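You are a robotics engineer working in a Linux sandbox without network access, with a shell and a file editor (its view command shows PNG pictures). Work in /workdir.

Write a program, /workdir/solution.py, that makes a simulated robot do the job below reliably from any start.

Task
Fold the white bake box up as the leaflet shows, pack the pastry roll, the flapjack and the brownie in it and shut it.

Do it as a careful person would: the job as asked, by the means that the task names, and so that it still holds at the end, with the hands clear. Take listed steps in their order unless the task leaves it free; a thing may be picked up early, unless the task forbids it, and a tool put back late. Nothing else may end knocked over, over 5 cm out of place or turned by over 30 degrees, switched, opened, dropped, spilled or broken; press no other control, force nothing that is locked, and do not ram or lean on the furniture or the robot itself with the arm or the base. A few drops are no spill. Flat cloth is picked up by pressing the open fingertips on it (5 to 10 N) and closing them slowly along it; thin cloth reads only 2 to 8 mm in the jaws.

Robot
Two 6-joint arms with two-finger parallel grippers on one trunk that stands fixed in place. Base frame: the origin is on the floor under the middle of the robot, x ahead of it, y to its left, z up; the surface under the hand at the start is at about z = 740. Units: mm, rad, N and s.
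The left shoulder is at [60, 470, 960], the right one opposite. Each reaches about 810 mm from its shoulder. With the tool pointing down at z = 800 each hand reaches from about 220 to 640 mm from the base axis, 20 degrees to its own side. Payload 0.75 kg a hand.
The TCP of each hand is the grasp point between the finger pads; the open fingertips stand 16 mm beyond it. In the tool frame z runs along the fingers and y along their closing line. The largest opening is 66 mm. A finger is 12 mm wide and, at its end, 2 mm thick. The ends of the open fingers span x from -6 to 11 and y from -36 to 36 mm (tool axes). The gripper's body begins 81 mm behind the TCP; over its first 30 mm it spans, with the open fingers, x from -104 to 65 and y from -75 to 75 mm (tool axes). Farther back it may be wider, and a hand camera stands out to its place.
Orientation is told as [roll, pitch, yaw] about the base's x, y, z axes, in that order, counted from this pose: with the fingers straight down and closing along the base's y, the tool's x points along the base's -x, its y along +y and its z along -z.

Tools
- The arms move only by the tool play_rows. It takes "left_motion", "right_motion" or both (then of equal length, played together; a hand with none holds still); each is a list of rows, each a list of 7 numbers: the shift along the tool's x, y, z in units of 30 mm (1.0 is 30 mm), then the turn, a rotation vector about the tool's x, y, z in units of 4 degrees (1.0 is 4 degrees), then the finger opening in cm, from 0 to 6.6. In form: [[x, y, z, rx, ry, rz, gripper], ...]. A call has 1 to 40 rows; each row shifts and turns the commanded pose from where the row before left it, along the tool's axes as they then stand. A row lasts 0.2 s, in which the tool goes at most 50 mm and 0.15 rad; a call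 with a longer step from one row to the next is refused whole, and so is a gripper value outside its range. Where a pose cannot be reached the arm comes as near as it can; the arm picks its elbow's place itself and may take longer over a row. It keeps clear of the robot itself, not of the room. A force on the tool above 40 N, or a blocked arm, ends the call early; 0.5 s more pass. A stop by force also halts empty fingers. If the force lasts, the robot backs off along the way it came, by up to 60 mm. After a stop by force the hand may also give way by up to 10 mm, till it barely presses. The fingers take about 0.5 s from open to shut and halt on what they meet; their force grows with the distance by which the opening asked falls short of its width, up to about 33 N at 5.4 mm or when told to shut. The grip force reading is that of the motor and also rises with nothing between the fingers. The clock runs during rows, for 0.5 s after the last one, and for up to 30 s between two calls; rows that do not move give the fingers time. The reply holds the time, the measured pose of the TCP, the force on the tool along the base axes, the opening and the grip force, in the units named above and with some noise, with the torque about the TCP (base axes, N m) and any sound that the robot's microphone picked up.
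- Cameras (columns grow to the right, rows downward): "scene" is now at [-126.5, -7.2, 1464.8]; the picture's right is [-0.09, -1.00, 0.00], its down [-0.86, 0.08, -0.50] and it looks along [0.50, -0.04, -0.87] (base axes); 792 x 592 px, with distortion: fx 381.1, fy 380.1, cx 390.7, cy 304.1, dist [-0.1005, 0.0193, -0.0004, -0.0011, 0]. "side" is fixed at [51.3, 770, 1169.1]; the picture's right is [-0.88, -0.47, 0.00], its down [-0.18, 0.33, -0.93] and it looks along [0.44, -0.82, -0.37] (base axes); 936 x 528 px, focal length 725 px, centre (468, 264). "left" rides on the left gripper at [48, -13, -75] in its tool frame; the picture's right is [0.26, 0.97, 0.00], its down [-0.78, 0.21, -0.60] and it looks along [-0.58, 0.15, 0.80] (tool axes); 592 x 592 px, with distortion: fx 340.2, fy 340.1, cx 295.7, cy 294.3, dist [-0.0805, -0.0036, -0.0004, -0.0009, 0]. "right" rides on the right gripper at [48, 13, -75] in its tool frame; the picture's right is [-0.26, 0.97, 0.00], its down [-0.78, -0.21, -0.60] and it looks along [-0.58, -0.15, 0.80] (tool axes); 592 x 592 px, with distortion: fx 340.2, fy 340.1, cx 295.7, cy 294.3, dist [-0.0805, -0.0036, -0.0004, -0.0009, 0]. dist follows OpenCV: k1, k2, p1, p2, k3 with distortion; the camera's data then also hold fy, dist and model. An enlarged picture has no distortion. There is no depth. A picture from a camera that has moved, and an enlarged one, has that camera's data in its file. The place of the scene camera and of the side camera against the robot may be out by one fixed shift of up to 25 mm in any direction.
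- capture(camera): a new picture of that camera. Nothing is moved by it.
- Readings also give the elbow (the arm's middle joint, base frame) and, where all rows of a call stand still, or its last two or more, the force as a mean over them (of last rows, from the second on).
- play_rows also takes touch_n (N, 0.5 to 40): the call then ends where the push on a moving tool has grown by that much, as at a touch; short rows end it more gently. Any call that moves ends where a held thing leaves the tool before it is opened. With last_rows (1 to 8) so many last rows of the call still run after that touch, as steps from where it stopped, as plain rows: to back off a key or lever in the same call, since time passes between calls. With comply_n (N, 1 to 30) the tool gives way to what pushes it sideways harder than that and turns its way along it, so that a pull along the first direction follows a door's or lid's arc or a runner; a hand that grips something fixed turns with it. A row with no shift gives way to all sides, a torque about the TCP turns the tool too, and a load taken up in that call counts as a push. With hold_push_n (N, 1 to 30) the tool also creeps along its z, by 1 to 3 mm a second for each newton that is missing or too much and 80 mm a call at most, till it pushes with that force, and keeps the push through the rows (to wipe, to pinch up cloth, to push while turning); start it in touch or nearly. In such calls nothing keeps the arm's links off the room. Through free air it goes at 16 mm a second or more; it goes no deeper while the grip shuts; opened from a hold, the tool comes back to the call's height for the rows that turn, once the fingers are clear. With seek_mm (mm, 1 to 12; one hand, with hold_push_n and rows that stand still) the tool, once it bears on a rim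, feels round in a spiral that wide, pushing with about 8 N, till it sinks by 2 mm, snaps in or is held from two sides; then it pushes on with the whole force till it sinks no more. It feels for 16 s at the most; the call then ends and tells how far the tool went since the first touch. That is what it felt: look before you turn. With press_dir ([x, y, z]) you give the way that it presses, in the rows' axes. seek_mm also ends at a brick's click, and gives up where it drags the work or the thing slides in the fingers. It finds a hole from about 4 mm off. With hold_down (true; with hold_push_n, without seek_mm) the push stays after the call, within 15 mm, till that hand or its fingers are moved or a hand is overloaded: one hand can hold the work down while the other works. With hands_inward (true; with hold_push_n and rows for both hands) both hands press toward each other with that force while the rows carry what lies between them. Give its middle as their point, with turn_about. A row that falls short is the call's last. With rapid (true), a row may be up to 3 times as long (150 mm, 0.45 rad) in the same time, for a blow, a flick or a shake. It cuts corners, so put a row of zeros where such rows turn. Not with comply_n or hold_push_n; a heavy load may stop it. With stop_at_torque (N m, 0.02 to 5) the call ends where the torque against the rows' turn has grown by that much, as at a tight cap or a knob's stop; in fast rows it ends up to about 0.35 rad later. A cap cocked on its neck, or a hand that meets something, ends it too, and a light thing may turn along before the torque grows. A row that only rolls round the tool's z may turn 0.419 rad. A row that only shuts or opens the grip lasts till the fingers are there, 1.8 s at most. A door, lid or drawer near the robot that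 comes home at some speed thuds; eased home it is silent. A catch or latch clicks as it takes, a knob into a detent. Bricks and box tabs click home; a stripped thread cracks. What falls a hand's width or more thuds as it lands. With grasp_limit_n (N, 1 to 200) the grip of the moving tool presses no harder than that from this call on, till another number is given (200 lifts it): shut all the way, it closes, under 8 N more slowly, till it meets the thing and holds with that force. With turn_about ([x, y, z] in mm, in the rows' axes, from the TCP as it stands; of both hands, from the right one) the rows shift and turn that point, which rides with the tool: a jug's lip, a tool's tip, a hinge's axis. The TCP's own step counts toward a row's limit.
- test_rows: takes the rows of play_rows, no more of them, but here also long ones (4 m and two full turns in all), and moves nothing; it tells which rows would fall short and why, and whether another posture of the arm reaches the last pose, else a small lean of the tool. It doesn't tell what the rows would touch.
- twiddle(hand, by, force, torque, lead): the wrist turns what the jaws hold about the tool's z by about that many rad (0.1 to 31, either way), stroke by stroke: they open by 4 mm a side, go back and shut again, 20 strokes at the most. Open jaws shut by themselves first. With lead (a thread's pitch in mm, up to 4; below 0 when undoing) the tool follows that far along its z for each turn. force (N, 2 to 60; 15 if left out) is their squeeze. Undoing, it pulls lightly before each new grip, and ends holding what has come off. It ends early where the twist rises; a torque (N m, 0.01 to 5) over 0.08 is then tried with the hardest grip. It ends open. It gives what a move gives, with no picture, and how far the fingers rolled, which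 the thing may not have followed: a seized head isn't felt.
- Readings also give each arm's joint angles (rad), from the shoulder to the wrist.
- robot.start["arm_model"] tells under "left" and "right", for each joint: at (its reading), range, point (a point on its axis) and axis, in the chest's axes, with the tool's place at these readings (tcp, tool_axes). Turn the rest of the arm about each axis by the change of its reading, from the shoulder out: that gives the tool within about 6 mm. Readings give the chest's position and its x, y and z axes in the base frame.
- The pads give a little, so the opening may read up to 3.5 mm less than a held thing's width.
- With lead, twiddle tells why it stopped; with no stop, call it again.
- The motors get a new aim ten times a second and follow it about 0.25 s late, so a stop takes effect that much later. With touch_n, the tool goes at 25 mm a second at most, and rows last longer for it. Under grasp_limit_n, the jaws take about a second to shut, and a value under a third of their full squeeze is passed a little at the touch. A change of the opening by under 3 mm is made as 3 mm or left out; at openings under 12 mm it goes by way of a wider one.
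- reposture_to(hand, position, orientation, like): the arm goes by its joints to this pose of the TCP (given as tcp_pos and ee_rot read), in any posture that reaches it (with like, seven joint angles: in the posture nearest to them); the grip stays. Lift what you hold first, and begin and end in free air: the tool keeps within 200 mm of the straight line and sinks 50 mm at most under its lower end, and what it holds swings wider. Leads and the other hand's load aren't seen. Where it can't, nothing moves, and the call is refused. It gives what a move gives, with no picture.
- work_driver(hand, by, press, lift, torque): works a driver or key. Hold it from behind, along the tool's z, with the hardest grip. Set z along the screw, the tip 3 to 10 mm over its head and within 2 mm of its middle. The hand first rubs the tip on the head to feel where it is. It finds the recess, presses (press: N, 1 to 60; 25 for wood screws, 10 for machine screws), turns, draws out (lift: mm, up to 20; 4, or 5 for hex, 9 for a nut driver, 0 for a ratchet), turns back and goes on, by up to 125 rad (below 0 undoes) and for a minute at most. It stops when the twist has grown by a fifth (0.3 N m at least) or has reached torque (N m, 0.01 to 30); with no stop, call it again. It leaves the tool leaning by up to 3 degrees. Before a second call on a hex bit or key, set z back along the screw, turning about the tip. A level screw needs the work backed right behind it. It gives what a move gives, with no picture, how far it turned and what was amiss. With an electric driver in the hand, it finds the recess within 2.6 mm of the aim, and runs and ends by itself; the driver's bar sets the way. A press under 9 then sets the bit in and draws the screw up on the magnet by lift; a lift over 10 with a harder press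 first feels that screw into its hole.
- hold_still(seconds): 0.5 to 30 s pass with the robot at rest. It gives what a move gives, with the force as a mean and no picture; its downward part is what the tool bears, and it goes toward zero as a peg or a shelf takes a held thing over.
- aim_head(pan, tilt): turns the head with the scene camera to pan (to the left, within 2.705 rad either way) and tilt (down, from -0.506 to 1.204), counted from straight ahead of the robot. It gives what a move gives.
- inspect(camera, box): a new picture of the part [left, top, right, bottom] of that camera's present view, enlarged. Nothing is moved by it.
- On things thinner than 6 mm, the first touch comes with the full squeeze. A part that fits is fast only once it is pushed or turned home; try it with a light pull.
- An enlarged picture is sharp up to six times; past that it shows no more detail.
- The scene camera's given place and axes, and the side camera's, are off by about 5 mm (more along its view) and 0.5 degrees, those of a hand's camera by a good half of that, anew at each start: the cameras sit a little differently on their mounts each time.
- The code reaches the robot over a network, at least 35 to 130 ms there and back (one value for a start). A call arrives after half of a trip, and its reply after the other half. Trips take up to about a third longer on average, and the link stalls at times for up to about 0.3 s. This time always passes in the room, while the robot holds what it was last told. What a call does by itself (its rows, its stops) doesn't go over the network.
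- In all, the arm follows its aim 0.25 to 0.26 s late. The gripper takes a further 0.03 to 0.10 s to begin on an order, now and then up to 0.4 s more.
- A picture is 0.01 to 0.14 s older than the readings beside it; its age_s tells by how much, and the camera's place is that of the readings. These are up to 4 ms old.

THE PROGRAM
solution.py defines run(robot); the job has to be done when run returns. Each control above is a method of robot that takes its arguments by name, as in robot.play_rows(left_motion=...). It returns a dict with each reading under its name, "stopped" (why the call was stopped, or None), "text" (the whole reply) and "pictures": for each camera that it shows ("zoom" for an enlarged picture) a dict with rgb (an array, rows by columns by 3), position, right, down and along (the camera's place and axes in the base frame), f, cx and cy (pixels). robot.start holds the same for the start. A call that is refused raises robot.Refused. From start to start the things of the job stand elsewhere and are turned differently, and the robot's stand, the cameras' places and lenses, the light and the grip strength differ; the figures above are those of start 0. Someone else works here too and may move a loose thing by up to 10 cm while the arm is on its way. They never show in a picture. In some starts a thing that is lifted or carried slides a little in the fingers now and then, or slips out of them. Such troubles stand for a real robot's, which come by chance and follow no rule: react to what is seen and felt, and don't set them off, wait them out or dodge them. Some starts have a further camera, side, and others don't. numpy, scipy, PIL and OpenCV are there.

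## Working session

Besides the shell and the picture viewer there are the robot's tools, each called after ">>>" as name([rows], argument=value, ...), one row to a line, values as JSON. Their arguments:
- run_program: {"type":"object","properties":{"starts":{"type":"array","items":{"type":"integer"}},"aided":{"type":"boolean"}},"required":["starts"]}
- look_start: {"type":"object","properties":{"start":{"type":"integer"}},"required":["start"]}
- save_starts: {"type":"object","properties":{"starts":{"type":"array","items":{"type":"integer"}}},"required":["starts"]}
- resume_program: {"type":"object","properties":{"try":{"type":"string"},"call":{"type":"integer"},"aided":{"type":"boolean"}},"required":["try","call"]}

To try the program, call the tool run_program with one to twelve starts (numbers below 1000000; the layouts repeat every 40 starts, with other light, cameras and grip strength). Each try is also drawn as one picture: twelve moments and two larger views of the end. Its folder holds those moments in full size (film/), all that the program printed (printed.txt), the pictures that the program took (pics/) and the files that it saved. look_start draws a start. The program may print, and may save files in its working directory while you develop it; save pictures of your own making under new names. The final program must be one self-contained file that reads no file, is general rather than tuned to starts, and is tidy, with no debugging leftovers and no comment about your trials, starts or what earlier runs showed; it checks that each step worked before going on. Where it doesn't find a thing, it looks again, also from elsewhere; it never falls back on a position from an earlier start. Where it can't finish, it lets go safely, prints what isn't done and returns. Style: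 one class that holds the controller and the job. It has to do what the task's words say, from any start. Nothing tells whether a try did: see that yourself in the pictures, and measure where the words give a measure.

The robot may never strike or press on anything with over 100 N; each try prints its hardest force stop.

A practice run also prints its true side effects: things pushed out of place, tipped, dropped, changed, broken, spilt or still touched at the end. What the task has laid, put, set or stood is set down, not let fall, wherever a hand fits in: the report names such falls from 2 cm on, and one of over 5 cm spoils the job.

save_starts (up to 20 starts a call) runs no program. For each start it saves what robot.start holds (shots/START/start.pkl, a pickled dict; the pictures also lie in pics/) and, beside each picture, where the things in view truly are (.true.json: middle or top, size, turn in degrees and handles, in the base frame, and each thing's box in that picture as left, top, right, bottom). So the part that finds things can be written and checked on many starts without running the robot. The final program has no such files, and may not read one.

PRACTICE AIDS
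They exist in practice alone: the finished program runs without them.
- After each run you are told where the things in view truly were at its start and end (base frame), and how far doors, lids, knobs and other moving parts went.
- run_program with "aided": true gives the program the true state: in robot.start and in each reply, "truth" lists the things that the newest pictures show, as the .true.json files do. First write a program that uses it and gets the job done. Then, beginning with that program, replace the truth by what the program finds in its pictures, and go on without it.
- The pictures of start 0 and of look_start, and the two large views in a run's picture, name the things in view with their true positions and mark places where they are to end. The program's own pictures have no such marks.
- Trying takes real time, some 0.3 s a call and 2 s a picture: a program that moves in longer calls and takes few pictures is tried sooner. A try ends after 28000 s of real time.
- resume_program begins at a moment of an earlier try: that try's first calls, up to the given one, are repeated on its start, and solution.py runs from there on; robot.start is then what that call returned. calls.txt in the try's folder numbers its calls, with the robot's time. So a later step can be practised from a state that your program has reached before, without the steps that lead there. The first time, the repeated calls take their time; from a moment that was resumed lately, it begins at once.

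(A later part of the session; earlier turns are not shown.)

```bash
cd /workdir; ls; cat build.sh; wc -l src/*.py dev/*.py; cat src/p1.py
```

```text
build.sh
dev
geo.py
pics
rect.py
runs
shots
solution.py
src
start0
v
#!/bin/sh
cd /workdir; cat src/p1.py src/p2.py src/p3.py > dev/final.py; python -c "import sys; sys.path.insert(0,'dev'); import final" && wc -l dev/final.py
   551 src/p1.py
   445 src/p2.py
   516 src/p3.py
    15 dev/an1.py
     9 dev/an10.py
    18 dev/an11.py
    19 dev/an12.py
    17 dev/an2.py
    40 dev/an3.py
    28 dev/an4.py
    10 dev/an5.py
    48 dev/an6.py
    16 dev/an7.py
    27 dev/an8.py
    19 dev/an9.py
   440 dev/core.py
  1512 dev/final.py
    81 dev/fold.py
   297 dev/job.py
    45 dev/kin.py
    72 dev/lab.py
    28 dev/lay.py
    11 dev/m2.py
   231 dev/model.py
    15 dev/mont.py
     1 dev/probe.py
    11 dev/t1.py
    61 dev/vis0.py
  4583 total
"""Folds the bake box as the leaflet shows, packs the three bakes in it and shuts it.

Lengths are in mm, forces in N and the angles of hinges and hands in degrees. The box's own frame has its origin
on the table under the middle of the base, +y towards the front wall and +x towards the left side wall. Card springs
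back to about 0.58 of the angle it was held at, so each crease is bent well past the angle it is to keep.
"""
import itertools
import re

import cv2
import numpy as np
from scipy.optimize import least_squares, minimize
from scipy.spatial.transform import Rotation

LEFT, RIGHT = HANDS = ('left', 'right')
SIDE = {LEFT: -1, RIGHT: 1}
SHOULDER = {LEFT: np.array([60., 470, 960]), RIGHT: np.array([60., -470, 960])}
REST = {LEFT: np.array([320., 500, 950]), RIGHT: np.array([300., -560, 950])}
UPPER, CRANK, FORE, HAND = np.hypot(300, 60), np.arctan2(60, 300), 300., 200.
Q_MIN = np.array([-3.05, -1.81, 0.04, -3.05, -1.83, -3.05])
Q_MAX = np.array([3.05, 1.22, 3.10, 3.05, 2.19, 3.05])
STIFFNESS = np.array([200., 130, 160, 60, 100, 40])
DOWN = np.diag([-1., 1, -1])
FLANGE = np.array([[0, 0, 1.], [0, 1, 0], [-1, 0, 0]])
TIP = np.array([3.8, 0, 16.3])
HAND_CORNERS = np.array([(x, y, -97) for x, y in ((-108, 0), (61, 0), (0, 75), (0, -75))] + [(0, 0, 0), (0, 0, -216)])
EX, EY, EZ = np.eye(3)
ZERO = np.zeros(3)
TABLE, CARD, KEPT_SHARE = 740., 3., 0.58

# Places (x, y, yaw) of the box at which the arms reach what they need, clear of the tray and the leaflet.
FOR_WALLS = (390, -235, 0)
FOR_LOCKING = (378, -122, 0)
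FOR_NEAR_WING = (388, -150, 0)
FOR_FAR_WING = (382, -135, -8)
FOR_PACKING = (360, -135, 20)

# Views for the hands' calibration: fingertips from the middle of the blank, then spin, lean and way of the lean.
VIEWS = {
    RIGHT: [(-60, 20, 190, 0, 0, 0), (-70, 20, 130, 0, 30, -110), (-30, 0, 140, 90, 25, -150),
            (-40, 90, 120, 45, 35, 160), (-20, 60, 150, -60, 30, -150), (-60, 80, 100, 20, 20, -60)],
    LEFT: [(-60, 260, 130, -70, 25, 120)],
}

# Name: length, width, height, squareness, colour (log red/green and red/blue against the card's), lane in the box.
BAKES = {
    'pastry roll': (100, 40, 28, 4, (0.24, 0.75), -40),
    'flapjack': (85, 38, 22, 14, (0.28, 0.93), 40),
    'brownie': (52, 48, 24, 14, (0.37, 0.61), 0),
}
WOOD = np.array([0.18, 0.47])


def mirrored(half):
    return half + [(-x, y) for x, y in half[::-1]]


def blank_panels():
    """Name: parent, a point of the hinge, the way from the hinge to the free end, outline; all lying flat."""
    panels = {
        'base': (None, (0, 0), (0, 1), mirrored([(91.5, 74), (91.5, -74)])),
        'front': ('base', (0, 74), (0, 1), mirrored([(92.4, 125.2), (92.4, 74)])),
        'top': ('front', (0, 125.2), (0, 1), mirrored([(88.6, 131.9), (88.6, 125.2)])),
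        'inner': ('top', (0, 131.9), (0, 1), mirrored([(85.5, 180), (88.4, 131.9)])),
        'back': ('base', (0, -74), (0, -1), mirrored([(91.4, -74), (91.4, -125)])),
        'lid': ('back', (0, -125), (0, -1), mirrored([(87, -125), (87, -263.2)])),
        'flap': ('lid', (0, -263.2), (0, -1), mirrored([(82, -263.2), (70.5, -305.5)])),
    }
    for s, side in ((1, 'left'), (-1, 'right')):
        for name, parent, at, way, shape in (
                ('side', 'base', (91.5, 0), (1, 0), [(91.5, 72), (142, 72), (142, -72), (91.5, -72)]),
                ('front ear', side + ' side', (118, 70.7), (0, 1),
                 [(94.6, 70.7), (94.6, 129.5), (130.5, 129.5), (140, 110.5), (140, 70.7)]),
                ('back ear', side + ' side', (118, -70.7), (0, -1),
                 [(140, -70.7), (140, -110.5), (130.5, -129.5), (94.6, -129.5), (94.6, -70.7)]),
                ('wing', 'lid', (86.8, -210), (1, 0),
                 [(86.8, -132), (97, -134), (110, -146), (122, -163), (129.5, -179), (129.5, -239.5), (86.8, -255)])):
            panels[f'{side} {name}'] = (parent, (s * at[0], at[1]), (s * way[0], way[1]),
                                        [(s * x, y) for x, y in shape][::s])
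    return panels


PANELS = blank_panels()
HINGES = list(PANELS)[1:]
INDEX = {name: i for i, name in enumerate(PANELS)}


# ---------------------------------------------------------------- geometry and kinematics

def sin(degrees):
    return np.sin(np.radians(degrees))


def cos(degrees):
    return np.cos(np.radians(degrees))


def bearing(v):
    return np.degrees(np.arctan2(v[1], v[0]))


def wrap(degrees, period=360):
    return (degrees + period / 2) % period - period / 2


def rx(degrees):
    c, s = cos(degrees), sin(degrees)
    return np.array([[1, 0, 0], [0, c, -s], [0, s, c]])


def ry(degrees):
    c, s = cos(degrees), sin(degrees)
    return np.array([[c, 0, s], [0, 1, 0], [-s, 0, c]])


def rz(degrees):
    c, s = cos(degrees), sin(degrees)
    return np.array([[c, -s, 0], [s, c, 0], [0, 0, 1]])


def rotvec(m):
    return Rotation.from_matrix(m).as_rotvec()


def rotmat(v):
    return Rotation.from_rotvec(v).as_matrix()


def unit(v):
    v = np.asarray(v, float)
    return v / (np.linalg.norm(v, axis=-1, keepdims=True) + 1e-12)


def tilted(spin, lean=0, way=0):
    """Tool axes: fingers down and turned by spin, then the wrist leant over towards the bearing 'way'."""
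    return rz(way) @ ry(lean) @ rz(spin - way) @ DOWN


def chain(hand, q):
    """The TCP, the tool's axes, and a point and the axis of each joint."""
    s, base, a = SIDE[hand], SHOULDER[hand], np.degrees(q)
    heading = rz(s * a[0])
    elbow = base + heading @ ry(a[1] + np.degrees(CRANK))[:, 2] * UPPER
    fore = heading @ ry(a[1] + a[2] - 90)
    wrist = elbow + fore[:, 0] * FORE
    rolled = fore @ rx(s * a[3])
    bent = rolled @ ry(a[4])
    tool = bent @ rx(s * a[5]) @ FLANGE
    points = np.array([base, base, elbow, wrist, wrist, wrist])
    axes = np.array([s * EZ, heading[:, 1], heading[:, 1], s * fore[:, 0], rolled[:, 1], s * bent[:, 0]])
    return wrist + tool[:, 2] * HAND, tool, points, axes


def fk(hand, q):
    return chain(hand, q)[:2]


def ik(hand, p, tool, near=None):
    s = SIDE[hand]
    w = p - tool[:, 2] * HAND - SHOULDER[hand]
    heading, r, d = np.arctan2(w[1], w[0]), np.hypot(w[0], w[1]), np.linalg.norm(w)
    if not 60 < d < UPPER + FORE - 0.3:
        return None
    a = np.arctan2(r, w[2]) - np.arccos((UPPER ** 2 + d * d - FORE ** 2) / (2 * UPPER * d))
    f = np.arctan2(UPPER * np.cos(a) - w[2], r - UPPER * np.sin(a))
    m = (rz(np.degrees(heading)) @ ry(np.degrees(f))).T @ tool @ FLANGE.T
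    q = np.array([s * heading, a - CRANK, f - a + CRANK + np.pi / 2, s * np.arctan2(m[1, 0], -m[2, 0]),
                  np.arccos(np.clip(m[0, 0], -1, 1)), s * np.arctan2(m[0, 1], m[0, 2])])
    flipped = q * [1, 1, 1, 1, -1, 1] + [0, 0, 0, np.pi, 0, np.pi]
    if near is None:
        return q if abs(q[3]) < 2.4 else wrap(flipped, 2 * np.pi)
    return min((near + wrap(x - near, 2 * np.pi) for x in (q, flipped)), key=lambda x: np.abs(x - near).sum())


def gravity(hand, q):
    _, tool, points, axes = chain(hand, q)
    base, elbow, wrist = points[0], points[2], points[3]
    torque = np.zeros(6)
    for mass, centre, last in ((0.8, base + 0.6 * (elbow - base), 2), (0.9, elbow + 0.6 * (wrist - elbow), 3),
                               (0.65, wrist + tool @ [-10, 0, 85], 6)):
        arm = (centre - points[:last]) / 1000
        torque[:last] += 9.81 * mass * (axes[:last, 1] * arm[:, 0] - axes[:last, 0] * arm[:, 1])
    return torque


def frames(state):
    """For a state (x, y, yaw, hinge angles): rotation and shift of each panel's middle plane from the flat blank."""
    spins, shifts = [rz(state[2])], [np.array([state[0], state[1], TABLE + CARD / 2])]
    for name, angle in zip(HINGES, state[3:]):
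        parent, at, way, _ = PANELS[name]
        at, k = np.array([*at, 0.]), INDEX[parent]
        fold = rx(angle * way[1]) if way[1] else ry(-angle * way[0])
        spins.append(spins[k] @ fold)
        shifts.append(shifts[k] + spins[k] @ (at - fold @ at))
    return np.array(spins), np.array(shifts)


def panel_corners(state):
    return [np.c_[shape, np.zeros(len(shape))] @ spin.T + shift
            for spin, shift, (*_, shape) in zip(*frames(state), PANELS.values())]


def first_hit(spins, shifts, eye, points, skip=-1):
    """For rays from the eye through the points: how far along (1 at the point) they first meet a panel."""
    nearest = np.full(len(points), np.inf)
    for k, (*_, shape) in enumerate(PANELS.values()):
        start, rays = (eye - shifts[k]) @ spins[k], (points - eye) @ spins[k]
        t = -start[2] / (rays[:, 2] + 1e-9)
        hit, inside = start[:2] + t[:, None] * rays[:, :2], (t > 0) & (skip != k)
        for a, b in zip(np.array(shape, float), np.roll(shape, -1, 0)):
            inside &= (hit - a) @ unit([a[1] - b[1], b[0] - a[0]]) < 1
        nearest[inside] = np.minimum(nearest, t)[inside]
    return nearest


def edge_table(step=5):
    """Points along the panels' edges: place, tangent, panel, whether cut rather than creased, whether of a slot."""
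    rows = []
    loops = [(name, shape) for name, (*_, shape) in PANELS.items()]
    loops += [('base', [(x - 18, 65.5), (x + 18, 65.5), (x + 18, 70.2), (x - 18, 70.2)]) for x in (-50, 50)]
    for number, (name, shape) in enumerate(loops):
        slot = number >= len(PANELS)
        creases = [] if slot else [p for n, p in PANELS.items() if name in (n, p[0]) and p[0]]
        for a, b in zip(np.array(shape, float), np.roll(shape, -1, 0)):
            length = np.linalg.norm(b - a)
            for u in np.linspace(3, length - 3, int(length / step)) / length if length > 10 else ():
                p = a + u * (b - a)
                cut = all(abs((p - at) @ np.array(way)) > 1.5 for _, at, way, _ in creases)
                if name == 'inner' and p[1] > 179 and 30 < abs(p[0]) < 70:
                    p = p + [0, 3] if 36 < abs(p[0]) < 64 else None
                if p is not None:
                    rows.append([*p, 0, *((b - a) / length), 0, INDEX[name], cut, slot])
    rows = np.array(rows)
    return rows[:, :3], rows[:, 3:6], rows[:, 6].astype(int), rows[:, 7] > 0, rows[:, 8] > 0


EDGE_AT, EDGE_ALONG, EDGE_PANEL, EDGE_CUT, EDGE_SLOT = edge_table()
FLAT = np.zeros(3 + len(HINGES))
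ON_OUTLINE = np.isinf(first_hit(*frames(FLAT), 1e5 * EZ, EDGE_AT + 8 * np.cross(EZ, EDGE_ALONG) + TABLE * EZ))


# ---------------------------------------------------------------- vision

def project(pic, points, eye, axes):
    d = (points - eye) @ axes
    z = np.maximum(d[..., 2], 1.)
    x, y = d[..., 0] / z, d[..., 1] / z
    if 'dist' in pic:
        k1, k2, p1, p2, k3 = pic['dist']
        r = np.minimum(x * x + y * y, 2.5)
        s = 1 + k1 * r + k2 * r * r + k3 * r ** 3
        x, y = x * s + 2 * p1 * x * y + p2 * (r + 2 * x * x), y * s + p1 * (r + 2 * y * y) + 2 * p2 * x * y
    return np.stack([pic['cx'] + pic['f'] * x, pic['cy'] + pic.get('fy', pic['f']) * y], -1)


def in_view(pic, cam, points):
    uv, sight = project(pic, points, *cam), unit(points - cam[0])
    return (uv > 5).all(-1) & (uv < np.array(pic['rgb'].shape[1::-1]) - 6).all(-1) & (sight @ cam[1][:, 2] > 0.55)


def told_pose(pic):
    return np.array(pic['position'], float), np.stack([pic['right'], pic['down'], pic['along']], 1).astype(float)


def mount(hand, error=np.zeros(6)):
    """Place and axes of a hand's camera in the tool's frame."""
    s = SIDE[hand]
    axes = np.array([[-0.2568 * s, -0.7752, -0.5772], [0.9665, -0.206 * s, -0.1534 * s], [0, -0.5973, 0.802]])
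    return np.array([47.85, 12.3 * s, -74.6]) + error[:3], rotmat(error[3:]) @ rotmat(rotvec(axes))


def prepare(pic):
    """Adds to a picture how white each pixel is, and where no dark body (an arm, a finger) hides the view."""
    rgb = pic['smooth'] = cv2.GaussianBlur(pic['rgb'].astype(np.float32), (0, 0), 0.7)
    level = np.percentile(rgb[..., 2], 98)
    dark = cv2.morphologyEx((rgb[..., 0] < 0.36 * level).astype(np.uint8), cv2.MORPH_OPEN, np.ones((9, 9)))
    pic['white'] = (rgb[..., 2] - 0.6 * rgb[..., 0]) / level
    pic['clear'] = 1 - cv2.dilate(dark, np.ones((9, 9))).astype(np.float32)
    return pic


def sample(image, uv):
    grid = uv.astype(np.float32).reshape(-1, *uv.shape[-2:])
    found = cv2.remap(image, grid[..., 0], grid[..., 1], cv2.INTER_LINEAR, borderMode=cv2.BORDER_REPLICATE)
    return found.reshape(uv.shape[:-1] + image.shape[2:])


def tints(rgb):
    return np.log((rgb[..., :1] + 3) / (rgb[..., 1:] + 3))


def image_normals(pic, cam, points, tangents, outward):
    uv = project(pic, points, *cam)
    normal = unit((project(pic, points + 0.1 * tangents, *cam) - uv)[:, ::-1] * [1, -1])
    normal *= np.where(((project(pic, points + 0.1 * outward, *cam) - uv) * normal).sum(1) < 0, -1, 1)[:, None]
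    return uv, normal


def peak(score, steps):
    rows = np.arange(len(score))
    k = np.clip(score.argmax(1), 1, score.shape[1] - 2)
    a, b, c = score[rows, k - 1], score[rows, k], score[rows, k + 1]
    shift = np.clip(0.5 * (a - c) / np.minimum(a - 2 * b + c, -1e-6), -0.5, 0.5)
    return steps[k] + shift * (steps[1] - steps[0]), b


def placed(points, box):
    return np.asarray(points, float) @ rz(box[2]).T + [box[0], box[1], TABLE]


def match_outline(pic, cam, box):
    """Edge points of the flat blank that agree with one camera pose near the given one, or None."""
    points, along = EDGE_AT[ON_OUTLINE] + CARD * EZ, EDGE_ALONG[ON_OUTLINE] @ rz(box[2]).T
    places = placed(points, box)
    for reach in (40, 25, 12, 6, 3):
        uv, normal = image_normals(pic, cam, places, along, np.cross(EZ, along))
        steps = np.arange(-reach - 6, reach + 6.01, 0.5)
        rgb = sample(pic['smooth'], uv[:, None] + normal[:, None] * steps[:, None])
        blue, tint = rgb[..., 2], (rgb[..., 0] - rgb[..., 2]) / (rgb[..., 0] + rgb[..., 2] + 10)
        shift, strength = peak((blue[:, 10:-14] - blue[:, 14:-10]) * (tint[:, 24:] - tint[:, 6:-18] > 0.1),
                               steps[12:-12])
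        found, good = uv + normal * shift[:, None], (strength > 8) & in_view(pic, cam, places)
        if good.sum() < 25:
            return None
        centre = places[good].mean(0)

        def moved(x):
            spin = rotmat(x[3:] / 200)
            return centre + spin @ (cam[0] - centre) + x[:3], spin @ cam[1]

        fit = least_squares(lambda x: np.r_[((project(pic, places, *moved(x)) - found) * normal).sum(1) * good,
                                            x * 0.01 * reach], np.zeros(6), loss='cauchy', f_scale=reach / 6)
        cam = moved(fit.x)
    agree = good & (np.abs(fit.fun[:-6]) < 0.8)
    if agree.sum() < max(40, 0.7 * good.sum()):
        return None
    card, wood = (np.median(tints(sample(pic['smooth'], (found + normal * d)[agree])), 0) for d in (-7, 14))
    return dict(pic=pic, points=points[agree], found=found[agree], normal=normal[agree], tints=(card, wood))


def match_fingers(hand, pics):
    """Edge points of the open fingers in the pictures of their hand's camera."""
    rows = []
    for s in (1, -1):
        y = s * pics[0]['opening'] / 2
        for a, b, outward, count in (([-1.07, y, 16.36], [8.61, y, 16.36], EZ, 6),
                                     ([-1.07, y, 16.36], [-15.07, y + s * 3.76, -23.64], -EX, 12),
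                                     ([8.61, y + s * 2.66, 16.36], [13.81, y + s * 12.88, -8.64], [0, s, 0.4], 10)):
            along = unit(np.subtract(b, a))
            rows += [(p, along, outward) for p in np.linspace(a + 1.5 * along, b - 1.5 * along, count)]
    points, tangents, outward = np.array(rows, float).transpose(1, 0, 2)
    grey = np.max([p['smooth'].mean(2) for p in pics], 0)
    grey = np.minimum(grey, 2 * np.percentile(grey, 10) + 60)
    pic, (eye, axes), error = pics[0], mount(hand), np.zeros(3)
    for reach in (30, 18, 8, 4, 3):
        uv, normal = image_normals(pic, (eye + error, axes), points, tangents, outward)
        steps = np.arange(-reach - 1, reach + 1.01, 0.25)
        line = sample(grey, uv[:, None] + normal[:, None] * steps[:, None])
        shift, strength = peak(line[:, 8:] - line[:, :-8], steps[4:-4])
        found, good = uv + normal * shift[:, None], strength > 12
        fit = least_squares(lambda x: np.r_[((project(pic, points, eye + x, axes) - found) * normal).sum(1) * good,
                                            x * 0.03 * reach], error, loss='cauchy', f_scale=reach / 6)
        error = fit.x
    good &= np.abs(fit.fun[:-3]) < 1.2
    return dict(pic=pic, points=points[good], found=found[good], normal=normal[good])


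def edge_points(spins, shifts, which, face):
    k = EDGE_PANEL[which]
    return np.einsum('nij,nj->ni', spins[k], EDGE_AT[which] + face[:, None] * EZ * CARD / 2) + shifts[k]


def visible_edges(pic, cam, spins, shifts):
    """Edge points at which a white face is seen to end: numbers, faces, pixels and outward picture normals."""
    every, k = np.arange(len(EDGE_AT)), EDGE_PANEL
    normal = spins[k, :, 2]
    face = np.sign(((cam[0] - shifts[k]) * normal).sum(1))
    points = edge_points(spins, shifts, every, face)
    along = np.einsum('nij,nj->ni', spins[k], EDGE_ALONG)
    outward = np.cross(normal, along)
    uv, across = image_normals(pic, cam, points, along, outward)
    rim = ((project(pic, points - face[:, None] * normal * CARD, *cam) - uv) * across).sum(1)
    breadth = ((uv - project(pic, points - 8 * outward, *cam)) * across).sum(1)
    beyond = first_hit(spins, shifts, cam[0], points + 3.5 * outward - face[:, None] * normal * CARD / 2, k)
    good = ((EDGE_CUT & (rim > 1.2)) | np.isinf(beyond) | EDGE_SLOT) & (breadth > 2) & in_view(pic, cam, points)
    good &= first_hit(spins, shifts, cam[0], points, k) > 1 - 1 / np.linalg.norm(points - cam[0], axis=1)
    return every[good], face[good], uv[good], across[good]


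def edge_profile(pic, uv, across, reach):
    """How much like the end of a white face the picture looks at each half pixel along the normals."""
    if not len(uv):
        return np.zeros((0, int(4 * reach) + 1))
    line = uv[:, None] + across[:, None] * np.arange(-reach - 1.5, reach + 1.51, 0.5)[:, None]
    white = sample(pic['white'], line)
    return (white[:, :-6] - white[:, 6:]) * sample(pic['clear'], line)[:, 3:-3] / 0.3


def edge_marks(view, state, panels=PANELS):
    """For each edge point of these panels that should show in a view, how clearly it does (0 to 1)."""
    which, _, uv, across = visible_edges(*view, *frames(state))
    keep = np.isin(EDGE_PANEL[which], [INDEX[name] for name in panels])
    if keep.any():
        keep &= sample(view[0]['clear'], uv) > 0.5
    return np.clip(edge_profile(view[0], uv[keep], across[keep], 2.5).max(1) / 0.5, 0, 1)


def fit_box(views, state, spread):
    """Fits a state of the box, known to within the spread, to views (picture, camera pose)."""
    free = np.flatnonzero(spread > 0)
    slack = [[1.5, 1.5, 1, 0.004, 0.004, 0.004 * (len(views) > 1)]] + [[0, 0, 1, 0.006, 0.006, 0]] * (len(views) - 1)
    scale = np.r_[spread[free], np.ravel(slack)]
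    y, cover = np.zeros(len(scale)), np.eye(len(scale))

    def unpack(y):
        now, cams = state.copy(), []
        now[free] += (y * scale)[:len(free)]
        for (_, (eye, axes)), nudge in zip(views, (y * scale)[len(free):].reshape(-1, 6)):
            spot, spin = eye + axes[:, 2] * (TABLE - eye[2]) / min(axes[2, 2], -0.5), rotmat(nudge[3:])
            cams.append((spot + spin @ (eye - spot) + nudge[:3], spin @ axes))
        return now, frames(now), cams

    def offsets(y, seen):
        _, panels, cams = unpack(y)
        return np.concatenate([((project(pic, edge_points(*panels, which, face), *cam) - uv) * across).sum(1)
                               for (pic, _), cam, (which, face, uv, across) in zip(views, cams, seen)])

    for _ in range(7):
        _, panels, cams = unpack(y)
        seen = [visible_edges(pic, cam, *panels) for (pic, _), cam in zip(views, cams)]
        if sum(len(s[0]) for s in seen) < 10:
            break
        slope = np.stack([offsets(y + 1e-3 * e, seen) for e in np.eye(len(y))], 1) / 1e-3
        doubt = np.sqrt(np.einsum('ni,ij,nj->n', slope, cover, slope) + 1.5)
        reach = int(min(2.5 * doubt.max(), 70)) + 2
        steps = np.arange(-reach, reach + 0.01, 0.5)
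        score = np.vstack([edge_profile(pic, uv, across, reach) for (pic, _), (*_, uv, across) in zip(views, seen)])
        crest = (score >= np.roll(score, 1, 1)) & (score >= np.roll(score, -1, 1))
        best = (np.clip(score, 0, 0.6) * crest * np.exp(-0.25 * (steps / doubt[:, None]) ** 2)).argmax(1)
        found, strength = peak(np.where(np.abs(np.arange(len(steps)) - best[:, None]) < 2, score, -1), steps)
        trust = np.clip(strength / 0.3 - 0.5, 0, 1) * (np.abs(found) < 2.5 * doubt + 1)
        move = np.zeros(len(y))
        for width in (1, 0.5, 0.25, 0.25):
            noise = np.hypot(width * doubt, 0.8)
            weight = trust / (1 + ((found - slope @ move) / noise) ** 2) ** 2 / (noise ** 2 * 6)
            known = slope.T @ (slope * weight[:, None]) + np.eye(len(y))
            move = np.linalg.solve(known, slope.T @ (weight * found) - y)
        y, cover = y + move, np.linalg.inv(known) + cover * 0.3
    now, _, cams = unpack(y)
    return now, [(pic, cam) for (pic, _), cam in zip(views, cams)]


def table_grid(cell, z):
    xs, ys = np.arange(100, 850, cell), np.arange(-800, 600, cell)
    return np.stack([*np.meshgrid(xs, ys, indexing='ij'), np.full((len(xs), len(ys)), z)], -1)


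def stamp(polygons, cell, half):
    """A picture, on the table's grid, of polygons given about its middle."""
    image = np.zeros((2 * half + 1, 2 * half + 1), np.uint8)
    for polygon in polygons:
        cv2.fillPoly(image, [np.round((polygon[:, 1::-1] / cell + half) * 8).astype(np.int32)], 1, shift=3)
    return image


def search_box(view, state, yaws, cell=4.):
    """Coarse search for the box's outline against the table: likely places (x, y, yaw), best first."""
    pic, (eye, _) = view
    grid, half, found = table_grid(cell, TABLE), int(360 / cell), []
    uv = project(pic, grid, *view[1])
    known, tint = in_view(*view, grid) & (sample(pic['clear'], uv) > 0.5), tints(sample(pic['smooth'], uv))[..., 1]
    near = known & (np.abs(grid[..., 0] - 420) < 200) & (np.abs(grid[..., 1] + 200) < 450)
    if near.sum() < 500:
        return []
    card, wood = np.percentile(tint[near], [8, 70])
    evidence = np.clip((card + wood - 2 * tint) / (wood - card + 1e-6) * 2, -1, 1) * known
    evidence = np.pad(evidence.astype(np.float32), half)
    for yaw in yaws:
        rays = [corners - eye for corners in panel_corners(np.r_[state[:2], yaw, state[3:]])]
        shape = stamp([(eye + r * (TABLE - eye[2]) / r[:, 2:])[:, :2] - state[:2] for r in rays], cell, half)
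        ring = np.ones((9, 9))
        pattern = 2.3 * shape - cv2.dilate(shape, ring) - cv2.erode(shape, ring)
        match = cv2.matchTemplate(evidence, pattern.astype(np.float32), cv2.TM_CCORR)
        best = np.unravel_index(match.argmax(), match.shape)
        found.append((match[best], (*grid[best][:2], yaw)))
    return [place for _, place in sorted(found, reverse=True)]


def bake_shape(name):
    *size, power = BAKES[name][:4]
    ways = np.array([(cos(b) * cos(a), cos(b) * sin(a), sin(b))
                     for a in range(0, 360, 15) for b in (-60, -35, -15, 0, 15, 35, 60)])
    return (ways / (np.abs(ways) ** power).sum(1, keepdims=True) ** (1 / power) + EZ) * size / 2 + 3.5 * EZ


def fit_bake(view, name, start, spread):
    """Fits a bake's outline to a picture's warm patches: its place (x, y, yaw) and a mark of up to 3."""
    (pic, cam), shape = view, bake_shape(name)
    scale = pic['f'] / np.linalg.norm(placed(15 * EZ, start) - cam[0])

    def outline(place):
        hull = cv2.convexHull(project(pic, placed(shape, place), *cam).astype(np.float32))[:, 0]
        hull = np.vstack([hull, hull[:1]])
        run = np.r_[0, np.cumsum(np.linalg.norm(np.diff(hull, axis=0), axis=1))]
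        rim = np.stack([np.interp(np.linspace(0, run[-1], 72, endpoint=False), run, c) for c in hull.T], 1)
        outward = unit(np.roll(rim, -1, 0) - np.roll(rim, 1, 0))[:, ::-1] * [scale, -scale]
        inside = [rim.mean(0) + share * (rim - rim.mean(0)) for share in (0.25, 0.55)]
        return np.array(inside + [rim + d * outward for d in (-4, -1.5, 1.5, 4)])

    def mark(place):
        lines = outline(place)
        seen = (lines > 0).all(-1) & (lines < pic['rgb'].shape[1::-1]).all(-1)
        return (sample(pic['warm'], lines) * seen).mean(1) @ [0.5, 0.5, 0.5, 0.5, -0.5, -0.5]

    spread = np.array([spread, spread, 1.5 * spread])
    fit = minimize(lambda x: 0.02 * x @ x - mark(start + x * spread), np.zeros(3), method='Nelder-Mead',
                   options=dict(initial_simplex=np.vstack([ZERO, np.eye(3)]) - 0.25, xatol=0.03, fatol=0.003))
    place = start + fit.x * spread
    return place, mark(place), np.median(sample(pic['tints'], outline(place)[:2]).reshape(-1, 2), 0)


def search_bakes(view, cell=3.):
    """The places (x, y, yaw) of the bakes that show in a view, by name."""
    pic, cam = view
    grid, half, options = table_grid(cell, TABLE + 17), int(75 / cell), []
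    warm = np.pad((sample(pic['warm'], project(pic, grid, *cam)) * in_view(*view, grid)).astype(np.float32), half)
    for name, (length, width, _, _, colour, _) in BAKES.items():
        corners = np.array([(1, 1, 0), (1, -1, 0), (-1, -1, 0), (-1, 1, 0)]) * [length + 4, width + 4, 0] / 2
        yaws, matches = np.arange(0, 180, 10), []
        for yaw in yaws:
            shape = stamp([corners @ rz(yaw).T], cell, half)
            pattern = 1.6 * shape - 0.6 * cv2.dilate(shape, np.ones((7, 7)))
            matches.append(cv2.matchTemplate(warm, pattern.astype(np.float32), cv2.TM_CCORR))
        best, fits = np.max(matches, 0), [(None, 0.)]
        for _ in range(7):
            at = np.unravel_index(best.argmax(), best.shape)
            best[np.linalg.norm(grid - grid[at], axis=-1) < 35] = -np.inf
            place, mark, tint = fit_bake(view, name, np.r_[grid[at][:2], yaws[np.argmax([m[at] for m in matches])]], 8)
            if mark > 1.3:
                fits.append((place, mark - min(np.linalg.norm((tint - colour) * [6, 2]), 1.5) - 0.7))
        options.append(fits)

    def merit(choice):
        spots = [place[:2] for place, _ in choice if place is not None]
        apart = all(np.linalg.norm(a - b) > 30 for a, b in itertools.combinations(spots, 2))
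        return sum(mark for _, mark in choice) if apart else -1

    choice = max(itertools.product(*options), key=merit)
    return {name: place for name, (place, _) in zip(BAKES, choice) if place is not None}
```

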